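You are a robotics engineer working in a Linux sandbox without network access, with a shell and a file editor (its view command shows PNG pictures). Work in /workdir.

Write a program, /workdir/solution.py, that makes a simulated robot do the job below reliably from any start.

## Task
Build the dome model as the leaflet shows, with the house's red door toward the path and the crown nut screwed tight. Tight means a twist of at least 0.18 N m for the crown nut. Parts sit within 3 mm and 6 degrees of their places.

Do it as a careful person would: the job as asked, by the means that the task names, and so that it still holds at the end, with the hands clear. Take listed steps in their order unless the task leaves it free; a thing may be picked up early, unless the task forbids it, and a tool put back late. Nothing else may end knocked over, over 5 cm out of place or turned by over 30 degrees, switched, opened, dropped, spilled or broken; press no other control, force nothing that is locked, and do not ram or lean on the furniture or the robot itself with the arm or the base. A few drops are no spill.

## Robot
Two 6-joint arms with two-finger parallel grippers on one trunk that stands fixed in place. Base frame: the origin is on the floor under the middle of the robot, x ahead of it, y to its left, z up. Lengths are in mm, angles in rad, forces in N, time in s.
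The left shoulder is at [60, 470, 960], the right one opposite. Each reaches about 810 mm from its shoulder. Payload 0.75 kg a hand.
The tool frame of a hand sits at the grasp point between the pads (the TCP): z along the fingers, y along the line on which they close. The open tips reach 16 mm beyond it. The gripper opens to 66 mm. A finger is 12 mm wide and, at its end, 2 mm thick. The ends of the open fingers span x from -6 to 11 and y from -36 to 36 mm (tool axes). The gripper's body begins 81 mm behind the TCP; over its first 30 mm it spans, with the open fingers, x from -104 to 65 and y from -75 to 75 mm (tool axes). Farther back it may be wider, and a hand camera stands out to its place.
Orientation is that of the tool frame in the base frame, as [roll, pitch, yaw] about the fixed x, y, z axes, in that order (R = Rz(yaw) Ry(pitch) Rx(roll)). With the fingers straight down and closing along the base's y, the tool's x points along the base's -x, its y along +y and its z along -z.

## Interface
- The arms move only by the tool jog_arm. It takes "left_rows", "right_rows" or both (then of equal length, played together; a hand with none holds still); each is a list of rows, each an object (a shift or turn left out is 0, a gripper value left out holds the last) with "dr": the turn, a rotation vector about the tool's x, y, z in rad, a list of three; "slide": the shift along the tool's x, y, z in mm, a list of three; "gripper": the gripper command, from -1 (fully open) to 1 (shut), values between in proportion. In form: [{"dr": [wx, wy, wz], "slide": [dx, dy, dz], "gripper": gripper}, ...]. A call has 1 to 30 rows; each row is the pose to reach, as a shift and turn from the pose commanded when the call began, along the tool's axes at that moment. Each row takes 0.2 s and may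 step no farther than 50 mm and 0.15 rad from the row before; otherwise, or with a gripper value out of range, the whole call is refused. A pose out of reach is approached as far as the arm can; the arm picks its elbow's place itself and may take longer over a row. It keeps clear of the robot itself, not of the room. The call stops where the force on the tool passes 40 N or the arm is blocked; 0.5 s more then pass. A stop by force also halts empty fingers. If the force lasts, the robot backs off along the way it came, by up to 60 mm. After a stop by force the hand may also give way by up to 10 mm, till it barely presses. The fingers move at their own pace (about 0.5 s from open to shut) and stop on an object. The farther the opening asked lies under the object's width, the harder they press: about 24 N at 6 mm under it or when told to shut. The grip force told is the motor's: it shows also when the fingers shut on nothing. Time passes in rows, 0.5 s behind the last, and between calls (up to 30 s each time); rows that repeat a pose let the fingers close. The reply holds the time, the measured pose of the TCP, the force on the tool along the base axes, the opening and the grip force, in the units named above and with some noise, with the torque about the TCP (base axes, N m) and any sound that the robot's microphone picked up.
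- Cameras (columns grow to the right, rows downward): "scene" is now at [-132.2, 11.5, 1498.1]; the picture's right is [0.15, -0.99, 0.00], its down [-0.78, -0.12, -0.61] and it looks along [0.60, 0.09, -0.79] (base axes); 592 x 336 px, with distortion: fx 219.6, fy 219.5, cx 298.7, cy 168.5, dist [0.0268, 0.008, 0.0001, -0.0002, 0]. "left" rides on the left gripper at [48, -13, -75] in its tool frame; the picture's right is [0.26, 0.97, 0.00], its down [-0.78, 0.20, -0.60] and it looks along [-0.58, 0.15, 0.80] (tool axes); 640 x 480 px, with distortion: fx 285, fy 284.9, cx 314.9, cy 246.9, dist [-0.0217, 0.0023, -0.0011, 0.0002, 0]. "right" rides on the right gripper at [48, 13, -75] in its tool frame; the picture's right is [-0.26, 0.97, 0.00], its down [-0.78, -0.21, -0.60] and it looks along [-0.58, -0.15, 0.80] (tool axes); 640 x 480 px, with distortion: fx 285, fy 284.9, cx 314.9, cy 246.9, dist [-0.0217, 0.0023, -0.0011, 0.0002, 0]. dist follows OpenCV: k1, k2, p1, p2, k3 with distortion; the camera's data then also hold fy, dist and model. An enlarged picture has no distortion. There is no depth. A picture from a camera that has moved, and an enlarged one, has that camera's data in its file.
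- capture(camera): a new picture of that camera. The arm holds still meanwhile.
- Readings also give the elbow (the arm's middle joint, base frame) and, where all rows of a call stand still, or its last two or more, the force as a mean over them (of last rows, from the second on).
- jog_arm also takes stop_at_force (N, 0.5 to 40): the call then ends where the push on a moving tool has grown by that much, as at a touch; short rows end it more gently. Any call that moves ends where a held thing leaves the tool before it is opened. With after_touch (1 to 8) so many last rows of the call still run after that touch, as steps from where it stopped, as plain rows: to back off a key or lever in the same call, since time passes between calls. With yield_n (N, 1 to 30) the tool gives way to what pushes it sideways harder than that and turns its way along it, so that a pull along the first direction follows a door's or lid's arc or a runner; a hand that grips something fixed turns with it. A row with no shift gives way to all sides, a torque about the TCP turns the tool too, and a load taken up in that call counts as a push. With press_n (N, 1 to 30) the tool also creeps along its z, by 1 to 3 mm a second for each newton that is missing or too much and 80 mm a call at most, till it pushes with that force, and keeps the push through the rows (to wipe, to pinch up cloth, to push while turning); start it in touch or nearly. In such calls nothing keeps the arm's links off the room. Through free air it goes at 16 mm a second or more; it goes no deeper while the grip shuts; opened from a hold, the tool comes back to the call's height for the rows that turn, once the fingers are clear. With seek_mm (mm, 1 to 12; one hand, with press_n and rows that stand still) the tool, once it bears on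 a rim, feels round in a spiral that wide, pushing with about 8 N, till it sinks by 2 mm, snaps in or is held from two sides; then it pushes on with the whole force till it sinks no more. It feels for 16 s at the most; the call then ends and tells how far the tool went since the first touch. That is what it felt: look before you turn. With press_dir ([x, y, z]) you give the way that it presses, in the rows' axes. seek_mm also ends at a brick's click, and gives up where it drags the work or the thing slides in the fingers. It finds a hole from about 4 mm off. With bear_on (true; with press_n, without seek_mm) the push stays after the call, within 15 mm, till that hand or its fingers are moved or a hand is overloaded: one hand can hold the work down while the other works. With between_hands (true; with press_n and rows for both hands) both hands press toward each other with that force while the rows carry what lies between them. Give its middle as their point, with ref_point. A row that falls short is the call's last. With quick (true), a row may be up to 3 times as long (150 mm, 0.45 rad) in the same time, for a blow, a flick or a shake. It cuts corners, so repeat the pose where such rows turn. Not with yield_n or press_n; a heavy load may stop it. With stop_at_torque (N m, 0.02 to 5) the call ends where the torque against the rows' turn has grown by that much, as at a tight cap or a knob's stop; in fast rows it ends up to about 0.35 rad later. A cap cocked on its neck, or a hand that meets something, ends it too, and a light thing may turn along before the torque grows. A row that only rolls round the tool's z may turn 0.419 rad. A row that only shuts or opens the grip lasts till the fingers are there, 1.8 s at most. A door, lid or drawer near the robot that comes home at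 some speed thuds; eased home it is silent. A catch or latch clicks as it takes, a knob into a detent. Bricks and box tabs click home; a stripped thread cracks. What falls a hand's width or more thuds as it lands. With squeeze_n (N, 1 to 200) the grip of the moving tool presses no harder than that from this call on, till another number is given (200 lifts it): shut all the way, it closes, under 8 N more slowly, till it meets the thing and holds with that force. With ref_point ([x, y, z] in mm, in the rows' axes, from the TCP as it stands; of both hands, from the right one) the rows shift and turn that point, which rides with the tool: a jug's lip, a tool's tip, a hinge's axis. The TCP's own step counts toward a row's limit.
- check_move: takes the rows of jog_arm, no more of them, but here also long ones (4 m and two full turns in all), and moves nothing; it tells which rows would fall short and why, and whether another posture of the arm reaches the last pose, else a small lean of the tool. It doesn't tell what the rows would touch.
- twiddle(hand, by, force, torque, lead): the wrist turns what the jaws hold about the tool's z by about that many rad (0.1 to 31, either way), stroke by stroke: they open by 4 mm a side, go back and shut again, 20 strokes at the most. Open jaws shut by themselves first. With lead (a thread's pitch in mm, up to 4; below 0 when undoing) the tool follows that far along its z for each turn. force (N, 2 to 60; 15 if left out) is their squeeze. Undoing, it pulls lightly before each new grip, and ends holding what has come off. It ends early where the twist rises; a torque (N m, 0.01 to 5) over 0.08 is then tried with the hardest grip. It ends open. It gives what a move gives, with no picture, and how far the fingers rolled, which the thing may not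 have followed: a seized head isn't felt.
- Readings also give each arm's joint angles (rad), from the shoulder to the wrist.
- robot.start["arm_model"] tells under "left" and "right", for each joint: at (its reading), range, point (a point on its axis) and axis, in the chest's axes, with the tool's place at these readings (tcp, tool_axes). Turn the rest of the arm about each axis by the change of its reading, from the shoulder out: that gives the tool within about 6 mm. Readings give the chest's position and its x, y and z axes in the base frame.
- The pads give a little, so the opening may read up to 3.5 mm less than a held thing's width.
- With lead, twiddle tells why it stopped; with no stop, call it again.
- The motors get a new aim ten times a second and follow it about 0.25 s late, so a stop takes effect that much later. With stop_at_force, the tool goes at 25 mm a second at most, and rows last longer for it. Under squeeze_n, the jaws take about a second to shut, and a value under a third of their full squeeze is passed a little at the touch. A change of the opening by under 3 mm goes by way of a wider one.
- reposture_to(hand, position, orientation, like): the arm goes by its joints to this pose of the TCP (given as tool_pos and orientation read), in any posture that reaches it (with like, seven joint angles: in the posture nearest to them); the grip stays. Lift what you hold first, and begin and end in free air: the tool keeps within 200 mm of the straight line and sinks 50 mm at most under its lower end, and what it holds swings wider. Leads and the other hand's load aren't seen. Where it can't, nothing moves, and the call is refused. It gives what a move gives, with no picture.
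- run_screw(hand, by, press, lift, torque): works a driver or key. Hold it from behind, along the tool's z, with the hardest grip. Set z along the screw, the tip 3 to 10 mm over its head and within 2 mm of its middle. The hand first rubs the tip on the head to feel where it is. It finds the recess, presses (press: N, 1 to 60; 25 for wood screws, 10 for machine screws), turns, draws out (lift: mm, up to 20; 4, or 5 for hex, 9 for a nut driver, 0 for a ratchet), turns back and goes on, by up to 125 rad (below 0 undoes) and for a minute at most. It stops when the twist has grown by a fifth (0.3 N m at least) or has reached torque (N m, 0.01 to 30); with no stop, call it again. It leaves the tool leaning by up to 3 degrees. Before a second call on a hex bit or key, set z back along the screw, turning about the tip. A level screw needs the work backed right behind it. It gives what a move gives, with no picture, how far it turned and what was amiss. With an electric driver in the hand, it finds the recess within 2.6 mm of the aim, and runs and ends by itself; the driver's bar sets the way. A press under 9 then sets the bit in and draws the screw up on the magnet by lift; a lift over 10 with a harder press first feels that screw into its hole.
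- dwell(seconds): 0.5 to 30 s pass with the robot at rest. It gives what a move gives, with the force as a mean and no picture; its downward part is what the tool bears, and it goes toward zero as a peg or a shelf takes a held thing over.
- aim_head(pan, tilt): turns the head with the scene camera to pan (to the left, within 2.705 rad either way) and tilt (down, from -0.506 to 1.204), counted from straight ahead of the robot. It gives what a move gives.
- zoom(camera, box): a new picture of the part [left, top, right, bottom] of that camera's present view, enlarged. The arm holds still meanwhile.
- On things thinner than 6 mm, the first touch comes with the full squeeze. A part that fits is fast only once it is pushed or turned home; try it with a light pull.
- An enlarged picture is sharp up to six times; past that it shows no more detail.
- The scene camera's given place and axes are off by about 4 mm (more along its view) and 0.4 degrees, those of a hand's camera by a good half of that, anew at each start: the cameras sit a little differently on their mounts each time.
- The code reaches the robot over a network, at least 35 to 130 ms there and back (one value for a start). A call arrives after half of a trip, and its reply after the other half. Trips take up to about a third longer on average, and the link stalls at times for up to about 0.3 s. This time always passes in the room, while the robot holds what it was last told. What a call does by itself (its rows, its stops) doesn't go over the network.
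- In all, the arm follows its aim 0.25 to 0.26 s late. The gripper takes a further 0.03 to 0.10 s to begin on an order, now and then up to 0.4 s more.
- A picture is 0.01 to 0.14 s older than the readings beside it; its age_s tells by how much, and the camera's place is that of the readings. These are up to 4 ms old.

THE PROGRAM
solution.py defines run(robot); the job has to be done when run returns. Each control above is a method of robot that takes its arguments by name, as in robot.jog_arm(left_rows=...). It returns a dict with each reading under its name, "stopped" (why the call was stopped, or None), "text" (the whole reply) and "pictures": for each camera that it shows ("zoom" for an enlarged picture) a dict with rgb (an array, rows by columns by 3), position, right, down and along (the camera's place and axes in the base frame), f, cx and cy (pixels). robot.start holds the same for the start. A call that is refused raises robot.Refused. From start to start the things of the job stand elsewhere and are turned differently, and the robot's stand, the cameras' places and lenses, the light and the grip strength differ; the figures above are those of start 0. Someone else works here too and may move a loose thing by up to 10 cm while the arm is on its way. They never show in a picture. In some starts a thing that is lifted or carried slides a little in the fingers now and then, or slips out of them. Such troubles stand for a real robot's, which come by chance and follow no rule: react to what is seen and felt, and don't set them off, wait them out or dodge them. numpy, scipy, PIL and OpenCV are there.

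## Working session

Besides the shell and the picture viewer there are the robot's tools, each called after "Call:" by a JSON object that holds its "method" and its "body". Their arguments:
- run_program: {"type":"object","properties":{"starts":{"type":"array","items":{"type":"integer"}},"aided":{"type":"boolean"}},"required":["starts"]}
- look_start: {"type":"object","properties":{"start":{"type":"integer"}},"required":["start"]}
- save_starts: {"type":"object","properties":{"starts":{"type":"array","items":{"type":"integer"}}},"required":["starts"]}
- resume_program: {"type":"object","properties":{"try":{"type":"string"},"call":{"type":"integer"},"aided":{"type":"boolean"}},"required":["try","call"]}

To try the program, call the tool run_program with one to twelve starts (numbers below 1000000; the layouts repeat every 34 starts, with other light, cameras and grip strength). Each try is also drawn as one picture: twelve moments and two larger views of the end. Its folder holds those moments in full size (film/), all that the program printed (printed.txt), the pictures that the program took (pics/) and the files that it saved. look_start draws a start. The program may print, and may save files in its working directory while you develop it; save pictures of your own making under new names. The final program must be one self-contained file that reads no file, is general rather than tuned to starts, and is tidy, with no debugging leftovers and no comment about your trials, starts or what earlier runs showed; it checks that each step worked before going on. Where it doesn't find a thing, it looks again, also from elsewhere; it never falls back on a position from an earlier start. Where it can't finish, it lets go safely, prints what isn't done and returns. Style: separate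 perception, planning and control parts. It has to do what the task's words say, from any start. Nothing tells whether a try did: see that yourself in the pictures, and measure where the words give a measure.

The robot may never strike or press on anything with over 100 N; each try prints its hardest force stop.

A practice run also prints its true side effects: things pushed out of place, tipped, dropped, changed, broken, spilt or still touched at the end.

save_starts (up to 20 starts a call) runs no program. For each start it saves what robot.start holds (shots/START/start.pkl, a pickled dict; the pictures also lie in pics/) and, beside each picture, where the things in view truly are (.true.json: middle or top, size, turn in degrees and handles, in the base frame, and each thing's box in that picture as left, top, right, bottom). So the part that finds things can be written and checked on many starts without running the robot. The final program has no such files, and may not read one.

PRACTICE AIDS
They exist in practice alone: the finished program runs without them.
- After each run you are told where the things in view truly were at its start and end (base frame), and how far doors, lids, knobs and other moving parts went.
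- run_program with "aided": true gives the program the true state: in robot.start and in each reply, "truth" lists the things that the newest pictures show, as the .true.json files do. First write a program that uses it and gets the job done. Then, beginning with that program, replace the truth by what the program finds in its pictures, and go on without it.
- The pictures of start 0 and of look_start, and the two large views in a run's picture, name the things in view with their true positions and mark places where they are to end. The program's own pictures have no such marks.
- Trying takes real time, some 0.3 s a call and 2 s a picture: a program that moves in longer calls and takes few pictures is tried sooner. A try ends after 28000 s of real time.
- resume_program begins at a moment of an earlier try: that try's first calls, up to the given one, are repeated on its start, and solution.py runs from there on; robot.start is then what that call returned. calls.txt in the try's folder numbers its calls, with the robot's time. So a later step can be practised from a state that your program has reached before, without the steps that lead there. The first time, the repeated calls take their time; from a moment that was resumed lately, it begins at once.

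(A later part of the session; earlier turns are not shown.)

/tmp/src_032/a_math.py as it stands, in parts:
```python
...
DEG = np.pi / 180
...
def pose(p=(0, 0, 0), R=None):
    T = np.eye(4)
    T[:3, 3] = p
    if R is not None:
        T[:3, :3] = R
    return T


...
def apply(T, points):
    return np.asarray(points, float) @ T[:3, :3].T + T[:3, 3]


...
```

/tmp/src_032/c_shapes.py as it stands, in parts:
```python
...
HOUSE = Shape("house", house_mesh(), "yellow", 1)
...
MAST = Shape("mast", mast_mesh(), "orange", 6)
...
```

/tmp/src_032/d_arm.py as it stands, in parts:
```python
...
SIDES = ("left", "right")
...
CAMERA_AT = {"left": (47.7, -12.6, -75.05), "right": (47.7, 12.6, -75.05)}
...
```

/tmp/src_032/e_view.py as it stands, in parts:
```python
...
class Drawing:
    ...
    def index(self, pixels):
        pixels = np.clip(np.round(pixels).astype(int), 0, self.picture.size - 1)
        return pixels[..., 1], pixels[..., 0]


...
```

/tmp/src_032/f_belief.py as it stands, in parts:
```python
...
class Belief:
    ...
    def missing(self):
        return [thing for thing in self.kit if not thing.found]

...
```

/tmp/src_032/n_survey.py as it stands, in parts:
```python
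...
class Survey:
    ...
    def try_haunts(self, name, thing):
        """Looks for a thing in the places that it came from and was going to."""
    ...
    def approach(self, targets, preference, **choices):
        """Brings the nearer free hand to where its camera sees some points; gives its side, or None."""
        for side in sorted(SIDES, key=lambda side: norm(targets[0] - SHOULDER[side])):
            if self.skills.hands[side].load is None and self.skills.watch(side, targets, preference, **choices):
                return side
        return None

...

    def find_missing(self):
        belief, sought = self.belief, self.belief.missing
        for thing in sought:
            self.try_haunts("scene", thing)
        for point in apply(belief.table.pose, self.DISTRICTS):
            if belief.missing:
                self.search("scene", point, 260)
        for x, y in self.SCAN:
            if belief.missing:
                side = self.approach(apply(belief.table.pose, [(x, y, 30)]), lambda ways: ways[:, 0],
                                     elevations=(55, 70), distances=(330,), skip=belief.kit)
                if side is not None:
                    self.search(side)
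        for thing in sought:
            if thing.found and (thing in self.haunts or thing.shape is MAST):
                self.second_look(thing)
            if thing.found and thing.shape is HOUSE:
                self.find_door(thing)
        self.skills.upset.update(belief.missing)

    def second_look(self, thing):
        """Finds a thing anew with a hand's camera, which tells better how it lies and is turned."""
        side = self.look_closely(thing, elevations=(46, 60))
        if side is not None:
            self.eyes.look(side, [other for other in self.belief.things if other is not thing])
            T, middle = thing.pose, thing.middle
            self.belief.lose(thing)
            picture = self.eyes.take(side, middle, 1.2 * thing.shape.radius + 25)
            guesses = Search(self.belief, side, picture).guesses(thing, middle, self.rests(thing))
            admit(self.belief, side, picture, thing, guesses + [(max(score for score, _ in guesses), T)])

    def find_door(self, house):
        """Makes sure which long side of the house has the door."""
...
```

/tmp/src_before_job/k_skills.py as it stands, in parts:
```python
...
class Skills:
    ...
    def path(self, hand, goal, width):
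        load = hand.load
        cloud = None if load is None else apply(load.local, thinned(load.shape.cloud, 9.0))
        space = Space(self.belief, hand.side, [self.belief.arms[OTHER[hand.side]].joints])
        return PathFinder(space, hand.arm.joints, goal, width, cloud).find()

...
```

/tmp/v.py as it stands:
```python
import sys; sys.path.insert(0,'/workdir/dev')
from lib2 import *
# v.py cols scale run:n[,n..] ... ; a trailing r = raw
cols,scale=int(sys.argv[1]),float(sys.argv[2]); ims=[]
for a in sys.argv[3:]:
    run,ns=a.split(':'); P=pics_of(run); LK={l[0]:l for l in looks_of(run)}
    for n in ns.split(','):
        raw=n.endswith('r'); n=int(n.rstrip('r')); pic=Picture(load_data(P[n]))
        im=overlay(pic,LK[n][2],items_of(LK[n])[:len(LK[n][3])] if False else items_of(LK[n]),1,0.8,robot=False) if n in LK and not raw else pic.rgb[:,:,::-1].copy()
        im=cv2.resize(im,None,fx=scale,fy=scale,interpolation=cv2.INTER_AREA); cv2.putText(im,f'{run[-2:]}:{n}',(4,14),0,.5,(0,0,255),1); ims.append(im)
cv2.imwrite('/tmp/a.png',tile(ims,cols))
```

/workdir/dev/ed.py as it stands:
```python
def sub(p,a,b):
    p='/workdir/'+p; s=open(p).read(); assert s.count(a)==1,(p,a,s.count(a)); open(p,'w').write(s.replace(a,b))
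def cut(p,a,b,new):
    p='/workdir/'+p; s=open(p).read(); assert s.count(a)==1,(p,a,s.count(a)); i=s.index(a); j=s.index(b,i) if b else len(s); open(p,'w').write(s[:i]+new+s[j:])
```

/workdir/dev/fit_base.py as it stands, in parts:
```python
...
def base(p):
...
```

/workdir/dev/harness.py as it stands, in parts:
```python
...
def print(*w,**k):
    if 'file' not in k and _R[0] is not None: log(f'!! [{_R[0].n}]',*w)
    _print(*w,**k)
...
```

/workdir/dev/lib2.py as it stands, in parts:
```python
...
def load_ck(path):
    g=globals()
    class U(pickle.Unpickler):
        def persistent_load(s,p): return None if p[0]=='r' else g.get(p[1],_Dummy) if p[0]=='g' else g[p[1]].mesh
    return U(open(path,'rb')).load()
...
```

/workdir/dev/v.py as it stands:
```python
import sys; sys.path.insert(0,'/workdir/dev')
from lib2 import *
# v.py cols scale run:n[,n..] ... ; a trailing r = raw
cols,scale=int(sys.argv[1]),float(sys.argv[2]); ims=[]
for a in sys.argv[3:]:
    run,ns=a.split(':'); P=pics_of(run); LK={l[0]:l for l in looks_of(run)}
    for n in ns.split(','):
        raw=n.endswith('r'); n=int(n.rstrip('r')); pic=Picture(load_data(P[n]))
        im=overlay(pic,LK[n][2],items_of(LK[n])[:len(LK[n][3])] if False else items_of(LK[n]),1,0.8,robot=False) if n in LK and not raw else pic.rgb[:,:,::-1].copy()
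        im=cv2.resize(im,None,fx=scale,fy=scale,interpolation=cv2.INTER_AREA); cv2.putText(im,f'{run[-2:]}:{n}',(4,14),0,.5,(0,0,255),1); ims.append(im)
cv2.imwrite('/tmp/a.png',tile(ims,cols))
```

```bash
cd /workdir; python3 dev/audit.py 10 runs/032_start* ; grep -B14 -A42 "lost sight of the nut" runs/032_start18/log.txt | cut -c1-170; sed -n '/^def try_poses/,$p' src/g_find.py;  sed -n '1,/^class Search/p' src/g_find.py
```

```text
032_start18 288 right rib min [23.  7. 99. 42.] ends [23.  9. 99. 42.] force [9.6, 8.8, -1.5]
   [480] look right: base:0.77/246 hoop:0.70/134
   [481] look left: base:0.71/265 hoop:0.80/204
   placed hoop [ 0.74  0.18  0.3  -0.08  0.06 -0.05] misfit 0.28
== checkpoint 481 crown nut
   [483] look left: base:0.62/273 rack:0.78/122 hoop:0.71/120 rib:0.55/66 rib:0.66/54 rib:0.73/51 rib:0.66/48 mast:0.47/37 nut:0.19/15 roof:0.61/13 house:0.46/12 tree:0.7
   [486] look right: base:0.74/251 hoop:0.78/122 rack:0.49/67 rib:0.55/67 rib:0.56/63 rib:0.68/47 rib:0.75/46 mast:0.55/36 house:0.50/14 tree:0.60/13 roof:0.73/13
   [487] look left: base:0.63/265 hoop:0.73/210 rib:0.56/113 rib:0.65/95 rib:0.78/82 rib:0.79/80 mast:0.61/57 roof:0.78/22 tree:0.67/20 rib:0.84/17
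   [488] look right: base:0.66/269 hoop:0.76/212 rib:0.55/109 rib:0.59/101 rib:0.71/85 rib:0.78/66 mast:0.70/53 roof:0.80/26 tree:0.76/18 rib:0.81/17 rib:0.50/12
   inspect house 0.04 roof 0.05 right tree 0.28 left tree 0.15 mast 0.44 rib 1 0.23 rib 2 0.63 rib 3 0.31 rib 4 0.13 rib 5 0.44 rib 6 0.38 hoop 0.22
   [489] look scene: base:0.75/243 rack:0.78/219 hoop:0.81/164 rib:0.82/36 rib:0.78/34 house:0.37/30 mast:0.70/29 roof:0.55/23 rib:0.73/21 rib:0.70/19 rib:0.69/19 rib:0.8
   [490] look scene: base:0.74/235 hoop:0.81/161 rib:0.79/34 rib:0.80/34 nut:0.83/28 mast:0.78/27 house:0.42/26 roof:0.39/22 rib:0.76/21 rib:0.71/21 rib:0.65/19 tree:0.81
[490] step nut pick 0.43 right [ 0.    0.   15.36] 25.8 1.0s
   [492] look right: nut:0.82/44
   [495] look right: nut:0.00/82
!! [495] Setback: the right hand lost sight of the nut
== checkpoint 495 recover
   [500] look scene: base:0.75/244 rack:0.78/229 hoop:0.82/161 rib:0.82/36 rib:0.78/34 mast:0.72/29 house:0.42/27 rib:0.76/22 rib:0.76/21 rib:0.63/19 roof:0.51/18 tree:0.
   [501] look scene: base:0.74/235 hoop:0.82/160 rib:0.79/34 rib:0.82/33 mast:0.78/29 house:0.47/27 nut:0.00/25 roof:0.35/23 rib:0.70/23 rib:0.68/22 rib:0.82/17 tree:0.79
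   [502] look scene: nut:0.00/48
   [503] look scene: nut:0.00/48
   [504] admit scene nut False [1.]
   [505] admit scene nut True [1.] [461.03 -46.69 906.65] [ 0. -0.  1.] 123
   [507] look right: hoop:0.79/221 base:0.80/179 rack:0.75/156 rib:0.83/75 rib:0.85/51 rib:0.80/39 roof:0.83/35 mast:0.77/29 rib:0.77/23 rib:0.77/18 rib:0.74/15
   [508] admit right nut False [0. 0.]
== checkpoint 508 crown nut
   [510] look left: base:0.63/267 rack:0.65/135 hoop:0.73/121 rib:0.50/70 rib:0.64/64 rib:0.72/46 rib:0.66/44 mast:0.48/36 house:0.45/16 roof:0.50/15
   [512] look right: base:0.70/271 hoop:0.77/128 rack:0.48/71 rib:0.54/64 rib:0.55/61 rib:0.65/47 rib:0.78/41 mast:0.56/33 roof:0.61/16 house:0.51/13 tree:0.56/12
   [513] look left: base:0.63/278 hoop:0.75/217 rib:0.53/119 rib:0.68/99 rib:0.71/82 rib:0.77/81 mast:0.58/56 roof:0.63/22 tree:0.73/17 rib:0.83/16
   [514] look right: base:0.62/269 hoop:0.76/216 rib:0.59/100 rib:0.66/100 rib:0.71/82 rib:0.75/75 mast:0.76/50 roof:0.79/26 tree:0.75/17 rib:0.83/15 rib:0.52/13
   inspect house 0.05 roof 0.08 right tree 0.24 left tree 0.15 mast 0.45 rib 1 0.28 rib 2 0.48 rib 3 0.26 rib 4 0.32 rib 5 0.39 rib 6 0.23 hoop 0.26
   [515] look scene: base:0.75/246 rack:0.76/211 hoop:0.82/162 rib:0.82/36 rib:0.76/33 house:0.43/31 mast:0.69/28 rib:0.68/22 roof:0.55/21 rib:0.77/20 rib:0.74/20 tree:0.
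   [516] look scene: base:0.74/235 hoop:0.82/160 rib:0.79/34 rib:0.82/34 mast:0.73/32 house:0.47/26 roof:0.40/22 rib:0.74/22 rib:0.76/21 rib:0.80/17 rib:0.82/11
   [519] admit scene nut False [1.]
   [520] admit scene nut True [1.] [461.15 -45.77 906.58] [-0. -0.  1.] 123
   [522] look right: hoop:0.77/217 base:0.79/171 rack:0.74/161 rib:0.81/76 rib:0.82/52 rib:0.74/41 roof:0.78/31 mast:0.79/27 rib:0.80/22 rib:0.80/17 rib:0.86/16
   [523] admit right nut False [0. 0. 0. 0.]
!! [523] Setback: a part for the crown nut was not found
== checkpoint 523 recover
   [525] look scene: base:0.75/249 rack:0.78/230 hoop:0.82/160 rib:0.82/37 rib:0.78/34 mast:0.73/26 house:0.42/26 rib:0.79/21 rib:0.77/18 roof:0.55/17 rib:0.72/17 tree:0.
   [526] look scene: base:0.75/234 hoop:0.82/162 rib:0.82/36 mast:0.76/32 rib:0.82/32 house:0.47/27 roof:0.39/23 rib:0.72/22 rib:0.74/22 rib:0.81/17 tree:0.78/12 rib:0.85
   [527] admit scene nut False [1.]
   [528] admit scene nut True [1.] [461.16 -45.47 906.4 ] [-0. -0.  1.] 123
   [530] look right: hoop:0.77/217 base:0.78/147 rack:0.75/138 rib:0.79/68 rib:0.84/65 rib:0.78/39 rib:0.77/35 rib:0.80/30 mast:0.77/29 roof:0.87/26 tree:0.81/17
   [531] admit right nut False [0. 0. 0. 0.]
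   [533] look left: base:0.60/264 rack:0.66/136 hoop:0.75/123 rib:0.54/74 rib:0.68/66 rib:0.74/49 rib:0.64/45 mast:0.52/37 house:0.49/15 roof:0.55/15
   [535] look right: base:0.68/266 hoop:0.78/121 rib:0.66/62 rack:0.51/61 rib:0.58/60 rib:0.63/45 rib:0.77/38 mast:0.52/37 roof:0.61/18 tree:0.57/12
   [536] look left: base:0.63/280 hoop:0.75/216 rib:0.55/122 rib:0.68/104 rib:0.75/80 rib:0.77/79 mast:0.61/55 roof:0.71/21 tree:0.72/19 rib:0.84/14
   [537] look right: base:0.58/273 hoop:0.75/218 rib:0.55/105 rib:0.60/102 rib:0.69/84 rib:0.73/74 mast:0.66/58 roof:0.80/25 tree:0.77/19 rib:0.73/16 house:0.75/14
   inspect house 0.12 roof 0.29 right tree 0.30 left tree 0.15 mast 0.39 rib 1 0.30 rib 2 0.53 rib 3 0.31 rib 4 0.18 rib 5 0.29 rib 6 0.21 hoop 0.33
== checkpoint 537 crown nut
   [539] look left: base:0.61/270 rack:0.53/193 hoop:0.75/121 rib:0.53/69 rib:0.60/63 rib:0.72/50 rib:0.62/49 mast:0.56/34 roof:0.44/15 house:0.56/14 tree:0.58/13
   [541] look right: base:0.68/264 hoop:0.77/126 rack:0.50/63 rib:0.57/62 rib:0.57/59 rib:0.71/48 rib:0.72/44 mast:0.58/37 tree:0.62/15 house:0.47/15 roof:0.63/14
   [542] look left: base:0.61/279 hoop:0.75/217 rib:0.55/118 rib:0.66/101 rib:0.76/82 rib:0.70/81 mast:0.66/56 roof:0.74/24 tree:0.72/15 rib:0.86/15
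   [543] look right: base:0.65/279 hoop:0.75/216 rib:0.62/103 rib:0.59/102 rib:0.68/83 rib:0.78/73 mast:0.67/54 roof:0.80/25 tree:0.79/17 rib:0.79/14
   inspect house 0.06 roof 0.05 right tree 0.08 left tree 0.09 mast 0.48 rib 1 0.26 rib 2 0.41 rib 3 0.12 rib 4 0.41 rib 5 0.24 rib 6 0.16 hoop 0.24
   [544] look scene: base:0.73/242 rack:0.77/216 hoop:0.81/162 rib:0.84/36 rib:0.78/34 mast:0.72/30 house:0.39/27 rib:0.56/22 rib:0.74/21 rib:0.70/21 roof:0.51/20 tree:0.
   [545] look scene: base:0.75/233 hoop:0.82/159 rib:0.81/34 rib:0.81/33 mast:0.77/30 house:0.47/28 rib:0.69/26 roof:0.42/23 rib:0.73/22 rib:0.82/17 rib:0.79/14 tree:0.81
def try_poses(belief, name, picture, thing, parent, trials):
    """Fits a thing to a picture from several poses and keeps the best fit that holds; tells whether one did.

    A trial is a score, a pose, how doubtful that is, and the axes of this doubt.
    """
    before, P, was = belief.snapshot(), belief.P, (thing.parent, thing.found)
    best, outcome = -np.inf, None
    for score, T, sigmas, axes in trials:
        belief.P = P.copy()
        belief.put(thing, parent, inv(parent.pose) @ T, np.zeros(6))
        belief.loosen(thing, sigmas, inv(T) @ axes)
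        fit = Fit(belief, name, picture).run([thing])
        if fit.saw(thing, 14):
            match = fit.results[thing]
            score += match.overall if thing.shape is MAST else match.quality - 5 * fit.blotchiness(thing)
            if score > best:
                best, outcome = score, (belief.snapshot(), belief.P)
        belief.restore(before)
    thing.parent, thing.found = (parent, True) if outcome else was
    state, belief.P = outcome or (before, P)
    belief.restore(state)
    return outcome is not None


def admit(belief, name, picture, thing, guesses):
    """Takes a thing as found on the table if one of the best guesses of its pose holds; tells whether one did.

    Colours do not tell how the mast is turned about its shaft, nor which end of the house is which.
    """
    floor = 0.1 if thing.shape in (BASE, RACK) else 3
    least, trials = max(0.25, max(score for score, _ in guesses) - 0.15), []
    for score, T in guesses:
        tilt, middle = floor / 3 if T[2, 2] > 0.999 else 3, pose(apply(T, thing.shape.centre))
        poses = {MAST: [T @ pose(R=rot_z(turn)) for turn in np.arange(0, 60, 12) * DEG],
                 HOUSE: [T, middle @ pose(R=rot_z(np.pi)) @ inv(middle) @ T]}.get(thing.shape, [T])
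        trials += [(score, T, spread((5, 5, floor), (tilt, tilt, 5)), middle) for T in poses if score > least]
    return try_poses(belief, name, picture, thing, belief.table, trials)


def find_in_fingers(belief, picture, thing):
    """Finds a held thing that has swung round the line between the fingers; tells whether it could."""
    arm = thing.parent
    pad = arm.pose @ pose(PAD)
    trials = [(-0.2 * abs(turn), pad @ pose(R=rot_y(turn)) @ inv(pad) @ thing.pose, spread((5, 1, 5), (2, 5, 2)), pad)
              for turn in np.arange(-40, 50, 10) * DEG]
    return try_poses(belief, arm.side, picture, thing, arm, trials)


def door_side(fit, house):
    """1 if a picture shows the door where it is believed to be, -1 if on the other side, 0 if it cannot tell."""
    drawing = Drawing(fit.picture, fit.camera_pose, fit.belief.items(fit.name))
    T = inv(fit.camera_pose) @ house.pose
    for side in (1, -1):
        points = apply(T, [(x, -17 * side, z) for x in (-3, 0, 3) for z in range(10, 24, 2)])
        pixels = fit.picture.project(points)
        free = fit.picture.inside(pixels) & (np.abs(1 / (drawing.nearness[drawing.index(pixels)] + 1e-9) - points[:, 2]) < 5)
        if side * T[:3, 1] @ unit(points[0]) > 0.2 and free.sum() >= 9:
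            hues = hue_of(fit.picture.colours(pixels[None, free]))
            red, yellow = (likeness(hues, MATERIALS.index(name)).mean() for name in ("red", "yellow"))
            if abs(red - yellow) > 0.5:
                return side if red > yellow else -side
    return 0
# =============================================================================
# Perception: finding things whose pose is not known
# =============================================================================

COLOURED = np.flatnonzero((np.linalg.norm(HUES, axis=1) > 0.3) & (BRIGHTNESS > 50))


def likeness(hues, material):
    """How like a coloured material each of some hues is, from 0 to 1."""
    own, size = HUES[material], norm(HUES[material])
    along, across = hues @ own / size ** 2, hues @ (own[1], -own[0]) / size
    return np.clip(np.minimum(4 * along - 1.4, 4.5 - 2.5 * along), 0, 1) / (1 + (across / (0.09 + 0.1 * size)) ** 4)


@functools.lru_cache(None)
def rest_poses(shape):
    """The ways in which a shape can stand or lie on the plane z = 0, with its middle over the origin; upright first."""
    points, weight = shape.mesh.points, shape.cloud.mean(0)
    hull, downs = ConvexHull(points), [] if shape is RIB else [-UP]
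    turns = [rot_z(k * 2 * np.pi / (shape.symmetry or 60)) for k in range(shape.symmetry or 60)]
    for plane in hull.equations if shape not in (BASE, RACK, HOOP) else ():
        down, height = plane[:3], -(plane[:3] @ weight + plane[3])
        under = weight + down * height
        stable = (hull.equations @ np.append(under, 1)).max() < 1e-3 and (shape is not RIB or abs(down[1]) > 0.9)
        if stable and all((turn @ down) @ other < 0.97 for turn in turns for other in downs):
            downs.append(down)
    tilts = [np.diag([1.0, -1, -1]) if down[2] > 0.9999 else turn_between(down, -UP) for down in downs]
    return [pose((*-(R @ shape.centre)[:2], -(points @ R[2]).min()), R) for R in tilts]


def support_height(belief, point):
    """How high above the table a thing stands at a point."""
    if belief.base.known and norm(apply(inv(belief.base.pose), point)[:2]) < BASE_RADIUS:
        return TURF
    xy = apply(inv(belief.rack.pose), point)[:2]
    return PLATE * (belief.rack.known and any(np.all((low < xy + 7) & (xy - 7 < high)) for low, high in RACK_PLATES))


class Search:
```

```bash
cd /workdir; python3 - <<'P'
import sys; sys.path.insert(0,'dev')
from ed import *
cut('src/n_survey.py','''    def find_missing(self):''','''    def second_look(self, thing):''','''    def search_haunts(self):
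        for thing in self.belief.missing:
            self.try_haunts("scene", thing)

    def search_table(self):
        for point in apply(self.belief.table.pose, self.DISTRICTS):
            if self.belief.missing:
                self.search("scene", point, 260)

    def search_from_above(self, x, y):
        side = self.approach(apply(self.belief.table.pose, [(x, y, 30)]), lambda ways: ways[:, 0],
                             elevations=(55, 70), distances=(330,), skip=self.belief.kit)
        if side is not None:
            self.search(side)

    def find_missing(self):
        """Searches in one way after another; a find that a second look does not bear out stays missing."""
        scans = [functools.partial(self.search_from_above, x, y) for x, y in self.SCAN]
        for search in (self.search_haunts, self.search_table, *scans):
            sought = self.belief.missing
            if sought:
                search()
            for thing in sought:
                if thing.found and (thing in self.haunts or thing.shape is MAST):
                    self.second_look(thing)
                if thing.found and thing.shape is HOUSE:
                    self.find_door(thing)
        self.skills.upset.update(self.belief.missing)

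''')
P
sed -n '/checkpoint.*house/,/checkpoint.*roof/p' runs/032_start0/log.txt | cut -c1-190 | head -120
```

```text
== checkpoint 49 house
[49] step house pick 0.76 right [ 0.  0. 24.] 34.0 0.3s
   [51] look right: base:0.78/88 house:0.83/73
   [54] look right: house:0.78/112
   [56] grip 33.4 34.0 24.3 [ 0.74  0.92 -0.74  0.01  0.14  0.08]
   [58] look right: house:0.65/121
   in hand True [-0.18 -3.89 -0.88  0.61  0.74  0.54] w 33.4
[58] step house set in 0.26 0.0s
   [60] look right: base:0.15/298 house:0.48/119
   in hand True [ 0.06  0.    0.05 -0.07 -0.02 -0.05] w 33.4
   [62] look left: base:0.64/296 hoop:0.21/44 house:0.05/44 rack:0.81/35 tree:0.85/37 nut:0.43/24 roof:0.00/13
   [64] look right: base:0.20/292 house:0.59/117
   [65] look left: base:0.38/271 house:0.01/216
   [66] look right: base:0.20/295 house:0.57/123
   [67] look left: base:0.37/267 house:0.01/217
!! [67] Setback: the house and its place do not show as expected
== checkpoint 67 recover
   [71] look scene: base:0.74/308 rack:0.76/246 mast:0.78/67 rib:0.86/42 rib:0.86/41 rib:0.86/38 rib:0.83/37 rib:0.85/35 rib:0.87/35 tree:0.82/21 tree:0.86/17
   [72] look scene: base:0.77/311 hoop:0.84/153 roof:0.73/31 nut:0.83/21
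   inspect
== checkpoint 72 house
[72] step house set in 1.05 0.0s
   [75] look right: base:0.17/301 house:0.55/119
   in hand True [ 0.29 -0.12  0.1  -0.47 -1.84 -0.88] w 33.2
   [77] look left: base:0.70/288 tree:0.85/44 house:0.08/41 hoop:0.19/40 rack:0.81/36 nut:0.67/27
   [79] look right: base:0.11/293 house:0.52/119
   [80] look left: base:0.36/268 house:0.01/211
   [81] look right: base:0.10/293 house:0.55/119
   [82] look left: base:0.37/273 house:0.01/217
!! [82] Setback: the house and its place do not show as expected
== checkpoint 82 recover
   [86] look scene: base:0.75/301 rack:0.75/264 mast:0.81/67 rib:0.82/43 rib:0.83/43 rib:0.84/40 rib:0.85/37 rib:0.83/36 rib:0.87/34 tree:0.82/20 tree:0.86/17
   [87] look scene: base:0.75/308 hoop:0.85/152 roof:0.72/30 nut:0.83/22
   inspect
== checkpoint 87 house
[87] step house set in 1.80 0.1s
   [90] look right: base:0.13/301 house:0.58/109
   in hand True [-0.05  0.08  0.02 -0.    0.04 -0.06] w 33.2
   [92] look left: base:0.64/285 house:0.22/46 rack:0.77/34 hoop:0.37/36
   [94] look right: base:0.14/297 house:0.57/120
   [95] look left: base:0.44/273 house:0.00/207
   [96] look right: base:0.11/300 house:0.54/120
   [97] look left: base:0.41/272 house:0.00/207
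!! [97] Setback: the house and its place do not show as expected
== checkpoint 97 recover
   [101] look scene: base:0.78/305 rack:0.76/256 mast:0.81/68 rib:0.81/43 rib:0.83/43 rib:0.84/40 rib:0.86/37 rib:0.83/36 rib:0.87/32 tree:0.82/20 tree:0.86/17
   [102] look scene: base:0.77/307 hoop:0.85/152 roof:0.70/29 nut:0.84/22
   inspect
== checkpoint 102 house
[102] step house set down 1.99 0.3s
   [104] look right: base:0.12/290 house:0.67/107
   in hand True [ 0.64  0.15  0.65 -0.69 -2.42 -0.48] w 33.2
   [110] look right: base:0.33/276 house:0.71/78
[110] step house pick 0.69 right [ 0.  0. 24.] 34.0 0.2s
   [113] look right: base:0.56/276 house:0.82/53
   [116] look right: house:0.83/83
   [118] grip 33.0 34.0 23.9 [-0.34  0.39 -0.15 -0.1  -0.09  0.21]
   [120] look right: house:0.57/77
   in hand True [ 1.11 -3.14 -0.75  4.65 -6.73 -0.11] w 33.0
[120] step house set in 0.21 0.0s
   [124] look right: base:0.74/316 house:0.55/75
   in hand True [-0.04  0.01 -0.25 -0.34  0.85  0.42] w 33.0
   [127] look left: base:0.67/290 hoop:0.83/102 house:0.57/62 rack:0.79/27 roof:0.67/22 nut:0.53/13
   [129] look right: base:0.80/266 house:0.61/91
   [130] look left: base:0.56/291 house:0.52/281
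   [130] measure [-0.75  1.23 25.28  1.44  2.44 -1.32] stray 1.8 
   [132] line_up [ 0.16  0.45  9.24 -0.42 -0.16 -0.06] stray 0.5 
   [134] rock [ 0.52 -1.41  3.07 -0.21 -0.23  0.06] stray 1.5 
   [134] enter [ 0.52 -1.41  3.07 -0.21 -0.23  0.06] stray 1.5 False
   [136] look right: base:0.80/261 house:0.64/92
   [137] look left: base:0.54/287 house:0.52/276
   [137] measure [-0.52 -0.71 21.02 -0.45 -0.12  0.06] stray 0.9 
   [141] line_up [-0.85 -0.03 10.26  0.46  0.03 -0.21] stray 0.9 
   [142] enter [ 0.17 -0.38 -0.2   0.33 -0.06 -0.18] stray 0.5 True
   [144] look right: base:0.74/285 house:0.70/90
   [145] look left: base:0.57/282 house:0.45/193
   [145] measure [-0.35  0.35  0.31  0.4  -0.23  0.22] stray 0.6 
   [145] seat [-0.35  0.35  0.31  0.4  -0.23  0.22] stray 0.6 True
   [148] look right: base:0.74/283 house:0.85/101
   [149] look left: base:0.63/290 house:0.76/165
   placed house [-0.35  0.11  0.11 -0.23 -0.03  0.05] misfit 0.14
   [150] look scene: house:0.73/63
== checkpoint 150 roof
```

```bash
cd /workdir; python3 dev/v.py 3 0.8 032_start0:51,58,60,62,64,65
```

```text
(no output)
```

View /tmp/a.png

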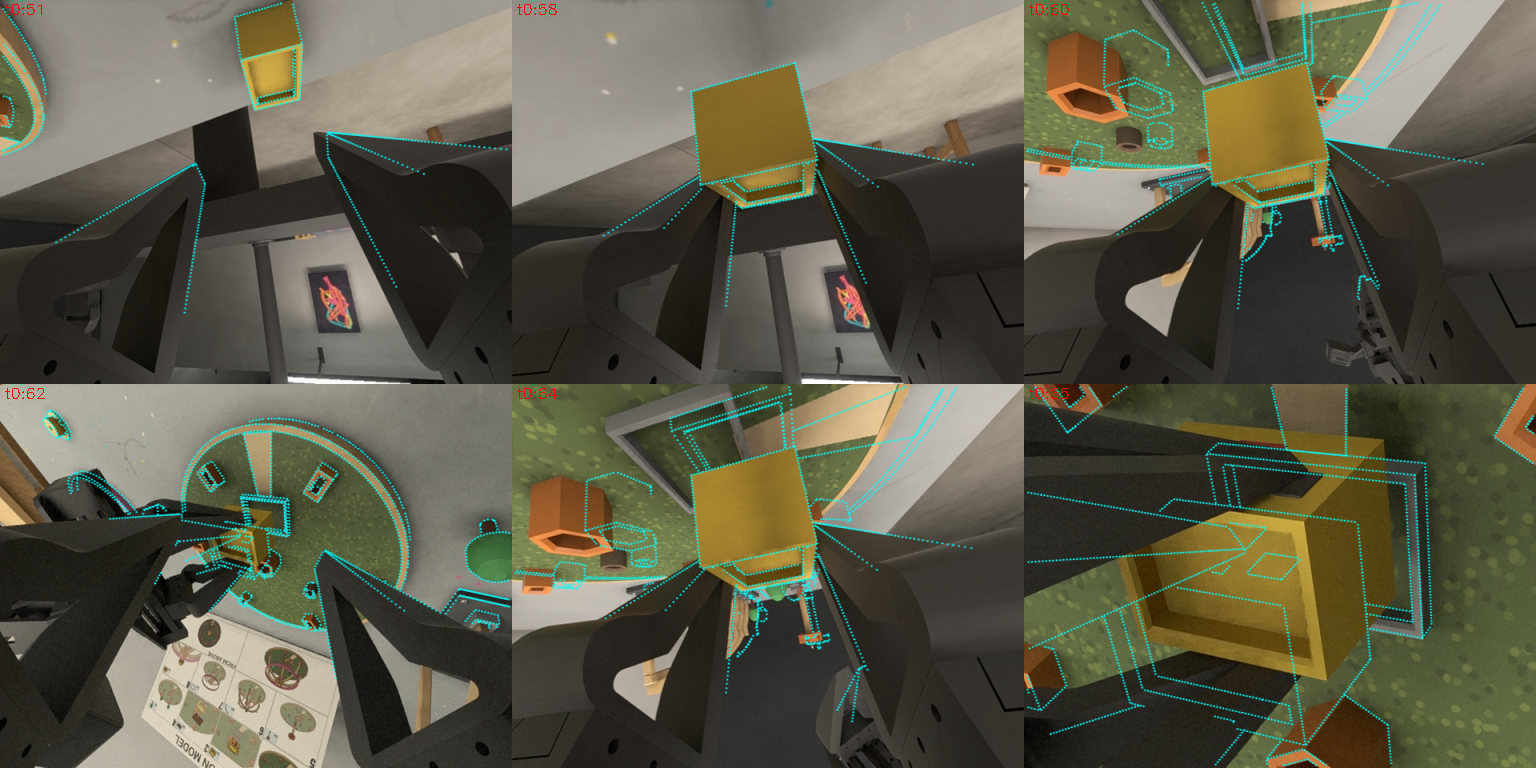

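```bash
cd /workdir; cat > /tmp/t8.py <<'P'
import sys; sys.path.insert(0,'/workdir/dev')
from lib2 import *
run='032_start0'
for f in sorted(glob.glob(f'runs/{run}/ck_*.pkl'),key=lambda f:int(f.split('_')[-1][:-4]))[:8]:
    b=load_ck(f).belief; a=b.arms['right']; print(f[-10:],a.errors[0]/DEG,np.sqrt(np.diag(b.P))[a.index[:6]]/DEG,b.base.pose[:3,3])
print()
for d in sorted(glob.glob('runs/03[12]_start*')):
    f=sorted(glob.glob(d+'/ck_*.pkl'),key=lambda f:int(f.split('_')[-1][:-4]))[-1]; b=load_ck(f).belief
    print(d[5:].ljust(12),*[(b.arms[s].errors[0]/DEG).round(1) for s in SIDES],*[(b.cameras[s].local[:3,3]-CAMERA_AT[s]).round(0) for s in SIDES])
P
python3 /tmp/t8.py; sed -n 1,40p runs/032_start0/log.txt | cut -c1-200
```

```text
/ck_49.pkl [-2.541 -0.477  1.327 -0.109 -0.192 -4.607] [0.284 0.873 0.724 0.479 0.486 0.468] [569.542  -4.17  737.641]
/ck_67.pkl [-1.997 -0.194  2.22   0.781 -0.868 -4.744] [0.191 0.658 0.493 0.25  0.428 0.281] [570.436  -3.09  736.305]
/ck_72.pkl [-1.988 -0.272  2.266  0.802 -0.868 -4.718] [0.186 0.624 0.478 0.249 0.428 0.278] [570.828  -2.941 736.664]
/ck_82.pkl [-1.966 -0.298  2.299  0.813 -0.88  -4.705] [0.183 0.615 0.473 0.249 0.427 0.277] [570.492  -2.86  736.694]
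/ck_87.pkl [-1.956 -0.378  2.342  0.825 -0.885 -4.688] [0.181 0.605 0.469 0.249 0.427 0.275] [570.626  -2.699 736.968]
/ck_97.pkl [-1.962 -0.412  2.361  0.831 -0.889 -4.674] [0.178 0.583 0.459 0.248 0.427 0.274] [570.716  -2.747 737.064]
ck_102.pkl [-1.957 -0.448  2.379  0.836 -0.89  -4.666] [0.177 0.577 0.456 0.248 0.427 0.274] [570.685  -2.774 737.182]
ck_150.pkl [-0.482 -0.395  1.291  1.303 -1.193 -3.496] [0.087 0.411 0.335 0.12  0.14  0.179] [571.339   2.32  736.795]

031_start1   [-1.2  0.4 -0.7  0.4 -2.1 -0.2] [-1.3 -0.4 -0.   0.6  2.2  0.8] [-0. -1. -1.] [-3. -4.  6.]
031_start10  [ 1.2  0.1 -0.  -2.   0.4  3.1] [-0.1  0.  -0.   1.2 -2.8 -2.3] [ 3.  2. -1.] [ 1. -1.  1.]
031_start11  [ 0.2  0.1  0.3  1.2 -0.7  2.7] [-0.5 -0.4  0.   3.1 -2.3  2.7] [-0. -1. -1.] [ 3. -2. -1.]
031_start12  [-0.4  0.1  0.3  2.   0.5  1.6] [-0.3  0.1 -0.1  1.5  0.1 -0.6] [ 1.  2. -2.] [ 0.  1. -2.]
031_start13  [ 1.1 -0.6  0.2 -3.9  0.7 -1.4] [-0.6 -1.2  0.6  1.5  1.7 -1.5] [ 2. -1. -3.] [-2. -1.  2.]
031_start14  [ 0.2  0.2 -0.1 -3.1 -1.  -1.6] [ 0.1  0.4 -0.4 -2.6  2.8 -3.7] [-2. -1.  2.] [ 3.  0. -1.]
031_start3   [-0.6  0.4 -0.1  0.2 -1.4 -8. ] [-0.2  0.  -0.6 -0.9  2.1 -0.3] [ 3.  1. -0.] [-1. -1.  3.]
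031_start5   [ 0.8 -0.   0.  -2.3  1.4 -0.9] [-0.5 -0.3  0.4  1.   1.1  0.9] [-0. -1. -1.] [-4.  1.  4.]
031_start6   [ 0.7 -0.   0.5 -1.2 -0.   1.5] [ 1.1  0.2 -0.1 -2.1 -1.1  1.8] [-0. -2. -1.] [-3. -1.  1.]
031_start7   [ 1.2 -0.5  0.4 -3.4 -0.2  1.8] [ 0.7 -0.2  0.  -1.9 -0.3 -3.6] [ 3. -0. -5.] [ 1. -1. -2.]
031_start8   [ 0.3  0.4 -0.2 -1.6 -1.3  0.8] [-0.1 -0.2  0.3 -1.2 -0.8 -1.8] [-3. -4. -1.] [ 0.  0. -0.]
031_start9   [ 1.  -0.4  0.2 -2.5 -0.  -1.7] [-0.3  0.1 -0.4  1.  -0.  -0.3] [-3.  1.  2.] [ 4. -0. -3.]
032_start0   [-0.3  0.4 -0.5  1.8  0.4  0.9] [-0.  -0.6  0.4  1.4 -0.9 -3.8] [ 1.  0. -2.] [-0. -3.  2.]
032_start15  [-1.3  1.1 -0.8  1.2 -2.2 -0.4] [ 0.3  0.5 -0.1 -3.1  1.  -4.6] [-2.  1.  2.] [2. 1. 0.]
032_start16  [ 0.5  0.4 -0.3 -1.   2.3 -2.2] [ 0.9 -0.1  0.2 -1.7 -0.1 -0.9] [-3. -1.  5.] [ 4. -0. -1.]
032_start17  [ 0.8 -0.3  0.1 -0.1 -0.2 -0. ] [-1.2 -0.8  0.3  5.3 -1.5 -3.6] [-1.  1. -3.] [-2. -1.  2.]
032_start18  [ 0.6  0.2 -0.2 -1.   1.8  0.9] [ 1.6  0.3 -0.3 -4.1 -0.1 -2.2] [1. 0. 2.] [ 1. -0. -1.]
032_start19  [-0.8  0.5 -0.4  2.3  2.1 -2.5] [ 0.  -0.   0.3  0.3  1.1  0.8] [-0. -1.  1.] [-1.  1. -2.]
032_start2   [-2.4  0.5  0.   6.5 -2.5  0.4] [-0.8  0.2  0.4  1.8 -0.9  3.4] [-2.  3. -0.] [-3. -3.  5.]
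032_start4   [-0.7  0.5 -0.5  0.  -1.1  0.3] [ 0.4  0.5 -0.4 -3.   1.2 -0.6] [-2.  1.  2.] [ 0. -2.  2.]
032_start40  [ 0.7 -0.1  0.4 -1.2 -0.1  1.6] [ 1.1  0.1  0.1 -2.2 -1.1  2. ] [ 3. -1. -4.] [ 1.  0. -4.]
032_start42  [ 0.2  0.6 -0.3 -1.6 -1.3  0.8] [-0.2 -0.1  0.1 -1.2 -1.  -1.8] [-1.  3.  1.] [-1. -1. -1.]
032_start44  [ 1.2  0.2 -0.  -2.   0.4  2.9] [-0.1 -0.1  0.2  1.3 -2.8 -2.2] [-3.  2. -0.] [-1. -2.  3.]
032_start45  [ 0.3 -0.3  0.3  1.2 -0.7  2.8] [-0.5 -0.7  0.   3.  -2.2  2.8] [-3.  2.  4.] [-1. -0. -0.]
   [11] admit scene base True [0.76] [569.32  -4.66 758.29] [0. 0. 1.] 0
   [12] look scene: base:0.80/278
   [13] look scene: base:0.76/303
   [14] admit scene rack False [0.]
   [15] admit scene rack True [0.38] [580.86 320.16 803.18] [ 0. -0.  1.] 0
   [16] admit scene tree True [0.67] [601.89 507.99 769.04] [0.   0.01 1.  ] 0
   [17] admit scene tree True [0.67] [500.11 175.43 768.7 ] [0. 0. 1.] 0
   [18] admit scene mast False [-0.15]
   [19] admit scene mast True [0.78] [469.69 475.91 812.67] [ 0. -0.  1.] 77
   [20] admit scene house False [-0.7]
   [21] admit scene house False [-0.48]
   [22] admit scene house False [-0.37]
   [23] admit scene house False [-0.71]
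   [24] admit scene roof False [0.12]
   [25] admit scene roof False [-0.72]
   [26] admit scene roof False [-0.]
   [27] admit scene roof False [0.17]
   [28] admit scene nut False [-0.71]
   [29] admit scene nut False [-0.17]
   [30] admit scene nut False [-0.37]
   [31] admit scene nut False [-0.35]
   [32] look scene: base:0.76/299
   [33] admit scene hoop True [0.61] [ 590.44 -400.23  744.47] [0. 0. 1.] 0
   [34] admit scene house True [0.81] [ 400.23 -234.88  753.88] [0.01 0.   1.  ] -11
   [35] admit scene roof False [0.18]
   [36] admit scene roof False [0.23]
   [37] admit scene roof False [0.03]
   [38] admit scene roof True [0.81] [ 546.22 -223.05  751.18] [-0.  0.  1.] 107
   [39] admit scene nut False [-0.61]
   [40] admit scene nut False [0.41]
   [41] admit scene nut True [0.73] [ 407.54 -374.5   745.91] [-0.  0.  1.] 1
   [43] look left: rack:0.68/250 rib:0.79/32 tree:0.76/18 rib:0.86/18
   [44] admit left mast True [0.72 0.72] [469.25 476.03 813.35] [-0.01  0.    1.  ] 77
   [45] look scene: house:0.83/40
   [48] look right: base:0.71/202 house:0.77/94 roof:0.84/42 mast:0.64/31 rack:0.46/28 hoop:0.68/27
   [49] look right: house:0.72/236
== checkpoint 49 house
[49] step house pick 0.76 right [ 0.  0. 24.] 34.0 0.3s
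   [51] look right: base:0.78/88 house:0.83/73
   [54] look right: house:0.78/112/tmp/t8.py:5: RuntimeWarning: invalid value encountered in sqrt
  b=load_ck(f).belief; a=b.arms['right']; print(f[-10:],a.errors[0]/DEG,np.sqrt(np.diag(b.P))[a.index[:6]]/DEG,b.base.pose[:3,3])
```

```bash
cd /workdir; grep -B3 -A9 "lost sight of the hoop" runs/032_start2/log.txt | cut -c1-150; echo; sed -n '/checkpoint.*house/,/checkpoint.*roof/p' runs/032_start15/log.txt | cut -c1-130 | grep -v "look" | head -90
```

```text
[479] step hoop pick 0.84 right [-104.66  -28.04   11.  ] 7.3 0.9s
   [482] look right: hoop:0.80/250
   [485] look right: hoop:0.00/202
!! [485] Setback: the right hand lost sight of the hoop
== checkpoint 485 recover
   [491] look scene: base:0.72/248 rack:0.79/203 rib:0.79/38 rib:0.78/37 rib:0.70/33 mast:0.70/31 rib:0.61/28 house:0.31/26 rib:0.65/23 roof:0.38/22 r
   [492] look scene: base:0.74/265 hoop:0.01/156 rib:0.81/42 rib:0.84/37 rib:0.51/34 rib:0.72/31 mast:0.80/30 nut:0.84/30 house:0.47/28 roof:0.68/28 r
   [493] look scene: hoop:0.01/272
   [494] look scene: hoop:0.01/269
   [495] admit scene hoop False [1.]
   [496] admit scene hoop False [1.]
   [497] look scene: base:0.72/248 rack:0.78/206 rib:0.78/38 rib:0.79/37 rib:0.60/34 mast:0.69/29 rib:0.61/28 house:0.31/26 roof:0.43/22 rib:0.67/22 r
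   [498] look scene: base:0.74/265 rib:0.82/41 rib:0.84/37 rib:0.51/34 rib:0.65/31 mast:0.80/30 nut:0.84/30 house:0.44/28 roof:0.69/28 rib:0.72/21 tre

== checkpoint 53 house
[53] step house pick 0.40 right [ 0.  0. 17.] 34.0 0.4s
   [60] grip 32.8 34.0 32.9 [ 0.28 -0.09 -0.13  0.11  0.09 -0.06]
   in hand True [ 0.35 -2.48  1.85  0.79 -0.14  0.11] w 32.8
[62] step house set in 0.11 0.0s
   in hand True [ 0.04 -0.08 -0.27  0.3   0.06  0.15] w 32.8
   [70] measure [ 0.8  -0.49 25.1  -0.7   0.52 -0.28] stray 1.0 
   [73] line_up [-0.08  0.43  9.36  0.08  0.05  0.06] stray 0.5 
   [74] enter [-0.55 -0.15  2.19 -0.02  0.16  0.04] stray 0.6 True
   [76] rock [-0.7   0.01  1.5  -0.03 -0.07 -0.25] stray 0.8 
   [78] measure [ 0.17 -0.02  2.02 -0.06 -0.02 -0.15] stray 0.2 
   [80] rock [-0.46 -0.34  1.83 -0.16 -0.13 -0.1 ] stray 0.6 
   [82] measure [ 0.09  0.05  2.01 -0.18 -0.12 -0.11] stray 0.1 
   [84] rock [-0.79 -0.19  1.83 -0.33  0.26 -0.2 ] stray 0.9 
   [86] measure [-0.11  0.58  1.6   0.94  0.15 -0.04] stray 0.6 
   [88] rock [-0.78  0.36  1.84  0.05  0.23  0.03] stray 0.9 
   [90] measure [-0.49  0.43  1.8  -0.01  0.21 -0.02] stray 0.7 
   [90] seat [-0.49  0.43  1.8  -0.01  0.21 -0.02] stray 0.7 False
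   [93] measure [ 1.63 -0.88 22.59 -1.17 -0.44 -0.08] stray 1.9 
   [95] line_up [ 0.2   0.37  8.81  0.21  0.27 -0.23] stray 0.5 
   [97] rock [-1.53  0.13  1.73 -0.58  0.07 -0.06] stray 1.6 
   [97] enter [-1.53  0.13  1.73 -0.58  0.07 -0.06] stray 1.6 True
   [99] rock [-0.27 -0.13  2.05  0.08  0.03 -0.16] stray 0.3 
   [101] measure [ 0.55  0.45  2.08  0.97  0.01 -0.03] stray 0.7 
   [103] rock [-0.86  0.24  1.72 -0.06 -0.31  0.11] stray 0.9 
   [105] measure [-0.43  0.39  1.83 -0.05 -0.38  0.14] stray 0.6 
   [107] rock [-1.21  0.28  1.75  0.1   0.15  0.  ] stray 1.2 
   [109] measure [-0.48  0.41  1.84  0.06  0.23  0.04] stray 0.6 
   [111] rock [-0.78  0.3   2.02  0.05  0.11  0.14] stray 0.9 
   [113] measure [-0.1   0.43  1.77  0.13 -0.04  0.14] stray 0.5 
   [113] seat [-0.1   0.43  1.77  0.13 -0.04  0.14] stray 0.5 False
   [116] measure [ 2.24 -1.47 22.34 -1.28 -0.45 -0.06] stray 2.7 
   [119] line_up [ 0.87 -0.02  9.35  0.19 -0.28 -0.16] stray 0.9 
   [121] rock [-2.1   1.44  1.84 -0.52  0.34 -0.35] stray 2.6 
   [121] enter [-2.1   1.44  1.84 -0.52  0.34 -0.35] stray 2.6 True
   [123] rock [-0.75  1.27  2.62  0.11  0.1  -0.06] stray 1.5 
   [125] measure [0.49 0.41 2.29 1.27 0.03 0.21] stray 0.7 
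   [127] rock [-1.09  0.45  1.61  0.01  0.2   0.1 ] stray 1.2 
   [129] measure [-0.47  0.47  1.78 -0.    0.13  0.  ] stray 0.7 
   [131] rock [-0.9   0.06  1.75 -0.18  0.27  0.  ] stray 0.9 
   [133] measure [-0.44  0.41  1.93 -0.17  0.22  0.1 ] stray 0.6 
   [135] rock [-1.04  0.37  1.56  0.17  0.31  0.03] stray 1.1 
   [137] measure [-0.54  0.47  1.77  0.17  0.34  0.03] stray 0.7 
   [137] seat [-0.54  0.47  1.77  0.17  0.34  0.03] stray 0.7 False
   [140] measure [ 0.14 -0.29 23.15 -1.26 -0.29 -0.03] stray 0.3 
   [143] line_up [-0.12 -0.69  8.69  0.21  0.07  0.12] stray 0.7 
   [144] enter [-0.17 -0.97  2.23  0.07  0.23  0.13] stray 1.0 True
   [146] rock [-0.87 -0.18  1.76 -0.12  0.19 -0.17] stray 0.9 
   [148] measure [-0.43  0.2   2.06  0.29  0.16 -0.08] stray 0.5 
   [150] rock [-0.95  0.06  1.91 -0.28  0.03 -0.05] stray 1.0 
   [152] measure [-0.56  0.52  1.71  0.5   0.07 -0.  ] stray 0.8 
   [154] rock [-0.75  0.1   1.81  0.03  0.12  0.1 ] stray 0.8 
   [156] measure [-0.48  0.42  1.89  0.02  0.01  0.04] stray 0.6 
   [158] rock [-0.81  0.31  1.95  0.08  0.12  0.07] stray 0.9 
   [160] measure [-0.43  0.4   1.91  0.07  0.11  0.16] stray 0.6 
   [160] seat [-0.43  0.4   1.91  0.07  0.11  0.16] stray 0.6 False
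!! [160] Setback: the house does not go in
== checkpoint 160 recover
   inspect
== checkpoint 165 house
[165] step house set in 0.92 0.0s
   in hand True [-0.    0.06 -0.18  0.21  0.11  0.15] w 32.8
   [173] measure [ 0.23 -0.57 26.47 -0.28  0.19 -0.09] stray 0.6 
   [177] line_up [0.49 0.27 9.7  0.09 0.04 0.02] stray 0.6 
   [178] enter [-0.62 -0.42  2.05  0.05  0.26 -0.02] stray 0.8 True
   [180] rock [-1.19  0.54  1.38 -0.19  0.17 -0.29] stray 1.4 
   [182] measure [-0.49  0.55  1.66  0.61  0.09 -0.02] stray 0.7 
   [184] rock [-0.82  0.38  1.73 -0.1   0.1  -0.01] stray 0.9 
   [186] measure [-0.51  0.45  1.81 -0.07  0.05 -0.02] stray 0.7 
   [188] rock [-0.82  0.39  1.77  0.12  0.09  0.09] stray 0.9 
   [190] measure [-0.46  0.43  1.83  0.1   0.06  0.04] stray 0.6 
   [192] rock [-0.68  0.53  1.74  0.09 -0.    0.09] stray 0.9 
   [194] measure [-0.42  0.44  1.77  0.12 -0.05  0.12] stray 0.6 
   [194] seat [-0.42  0.44  1.77  0.12 -0.05  0.12] stray 0.6 False
   [197] measure [ 1.37 -0.74 21.9  -0.93 -0.39 -0.1 ] stray 1.6 
   [199] line_up [-0.45 -0.03  8.65  0.36  0.01  0.2 ] stray 0.5 
   [200] enter [-0.88  0.19  2.09  0.28  0.28  0.13] stray 0.9 True
   [202] rock [-0.75  0.23  1.61 -0.06  0.21 -0.31] stray 0.9 
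   [204] measure [-0.51  0.48  1.69  0.72  0.19 -0.08] stray 0.7 
   [206] rock [-0.61  0.19  2.08  0.13  0.12  0.18] stray 0.7 
   [208] measure [-0.46  0.4   1.83  0.2   0.18  0.09] stray 0.6 
   [210] rock [-1.32  0.69  2.28 -0.08  0.15 -0.09] stray 1.5 
   [212] measure [-0.53  0.45  1.9  -0.02 -0.06  0.01] stray 0.7 
   [214] rock [-0.41  0.44  1.87  0.09  0.1   0.19] stray 0.7 
   [216] measure [-0.36  0.32  1.94  0.03  0.15  0.21] stray 0.6 
   [216] seat [-0.36  0.32  1.94  0.03  0.15  0.21] stray 0.6 False
   [219] measure [ 1.6  -0.93 21.72 -1.18 -0.41 -0.32] stray 1.9 
   [221] line_up [ 0.33  0.46  9.17  0.14  0.21 -0.07] stray 0.6 
   [222] enter [-0.36 -0.03  2.01 -0.01  0.38 -0.28] stray 0.4 True
   [224] rock [-0.85  0.28  1.71 -0.07  0.21 -0.21] stray 1.0 
```

```bash
cd /workdir; for s in 15 17 19; do echo == $s; grep -E "stroke|swing|!|nut True|nut False" runs/032_start$s/log.txt | sed -n '/swing/,$p' | cut -c1-105 | grep -B9 -A3 "!!.*Setback" | sed 's/ mast.*base/ base/'; done
```

```text
== 15
   nut True 141.13 base [-9.44  8.02 -1.03]
   [850] stroke 125 to 340 twist -0.04 w 25.0 18.9 [-1.06  0.51 -0.54]
   nut False 140.79 base [-9.59  8.06 -0.97]
   [855] stroke 125 to 340 twist -0.07 w 23.5 19.2 [-2.36  1.56 -1.03]
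   nut True 140.45 base [-9.88  7.96 -0.85]
   [860] stroke 125 to 340 twist 0.01 w 34.5 19.8 [-1.69  0.71 -2.49]
   nut True 140.11 base [-9.36  7.86 -1.02]
   [865] stroke 125 to 340 twist -0.09 w 24.8 18.9 [-1.92  1.19 -1.47]
   nut True 139.75 base [-9.19  7.85 -1.09]
!! [870] Setback: the fingers came off the nut
   nut True 139.73 base [-1.07 20.73  0.63]
   swing right -40.0 460.0 345.0 left
   [897] stroke 115 to 345 twist 0.07 w 24.8 18.9 [-1.01  1.2  -0.81]
== 17
   swing right -35.0 460.0 345.0 left
   [601] ! stopped in row 6 (right hand): the held thing left the tool; the commanded pose is now the mea
!! [603] Setback: the fingers came off the nut
   nut True 144.16 base [-5.69  2.95  0.65]
   swing right -35.0 460.0 345.0 left
   [630] stroke 115 to 345 twist -0.07 w 25.2 25.1 [ 0.41  1.1  -0.98]
== 19
   nut True 138.28 base [-13.57   4.86   0.05]
   [644] stroke 8 to 377 twist 0.22 w 25.1 21.0 [0.56 0.38 1.09]
   [645] stroke 8 to 369 twist 0.14 w 25.3 21.1 [-0.2  -0.12  0.71]
   [646] stroke 8 to 361 twist 0.07 w 24.9 20.8 [-0.16  0.06  0.47]
   [647] stroke 8 to 353 twist -0.06 w 23.8 21.3 [-0.72 -0.11  0.47]
   [648] stroke 8 to 345 twist 0.35 w 23.5 20.8 [-0.87  0.16  0.47]
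   [649] stroke 8 to 337 twist 0.33 w 24.4 21.5 [-1.44  1.23  0.47]
   [650] stroke 8 to 329 twist 0.24 w 25.1 21.2 [-3.08  2.03  0.37]
   nut False 138.29 base [-13.59   4.61   0.1 ]
!! [654] Setback: the nut does not come tight on its seat
   nut True 138.2 base [-13.61   4.84   0.13]
   swing right 0.0 565.0 265.0 left
   [676] stroke 8 to 377 twist 0.25 w 24.9 21.1 [-0.42  0.01 -2.26]
```

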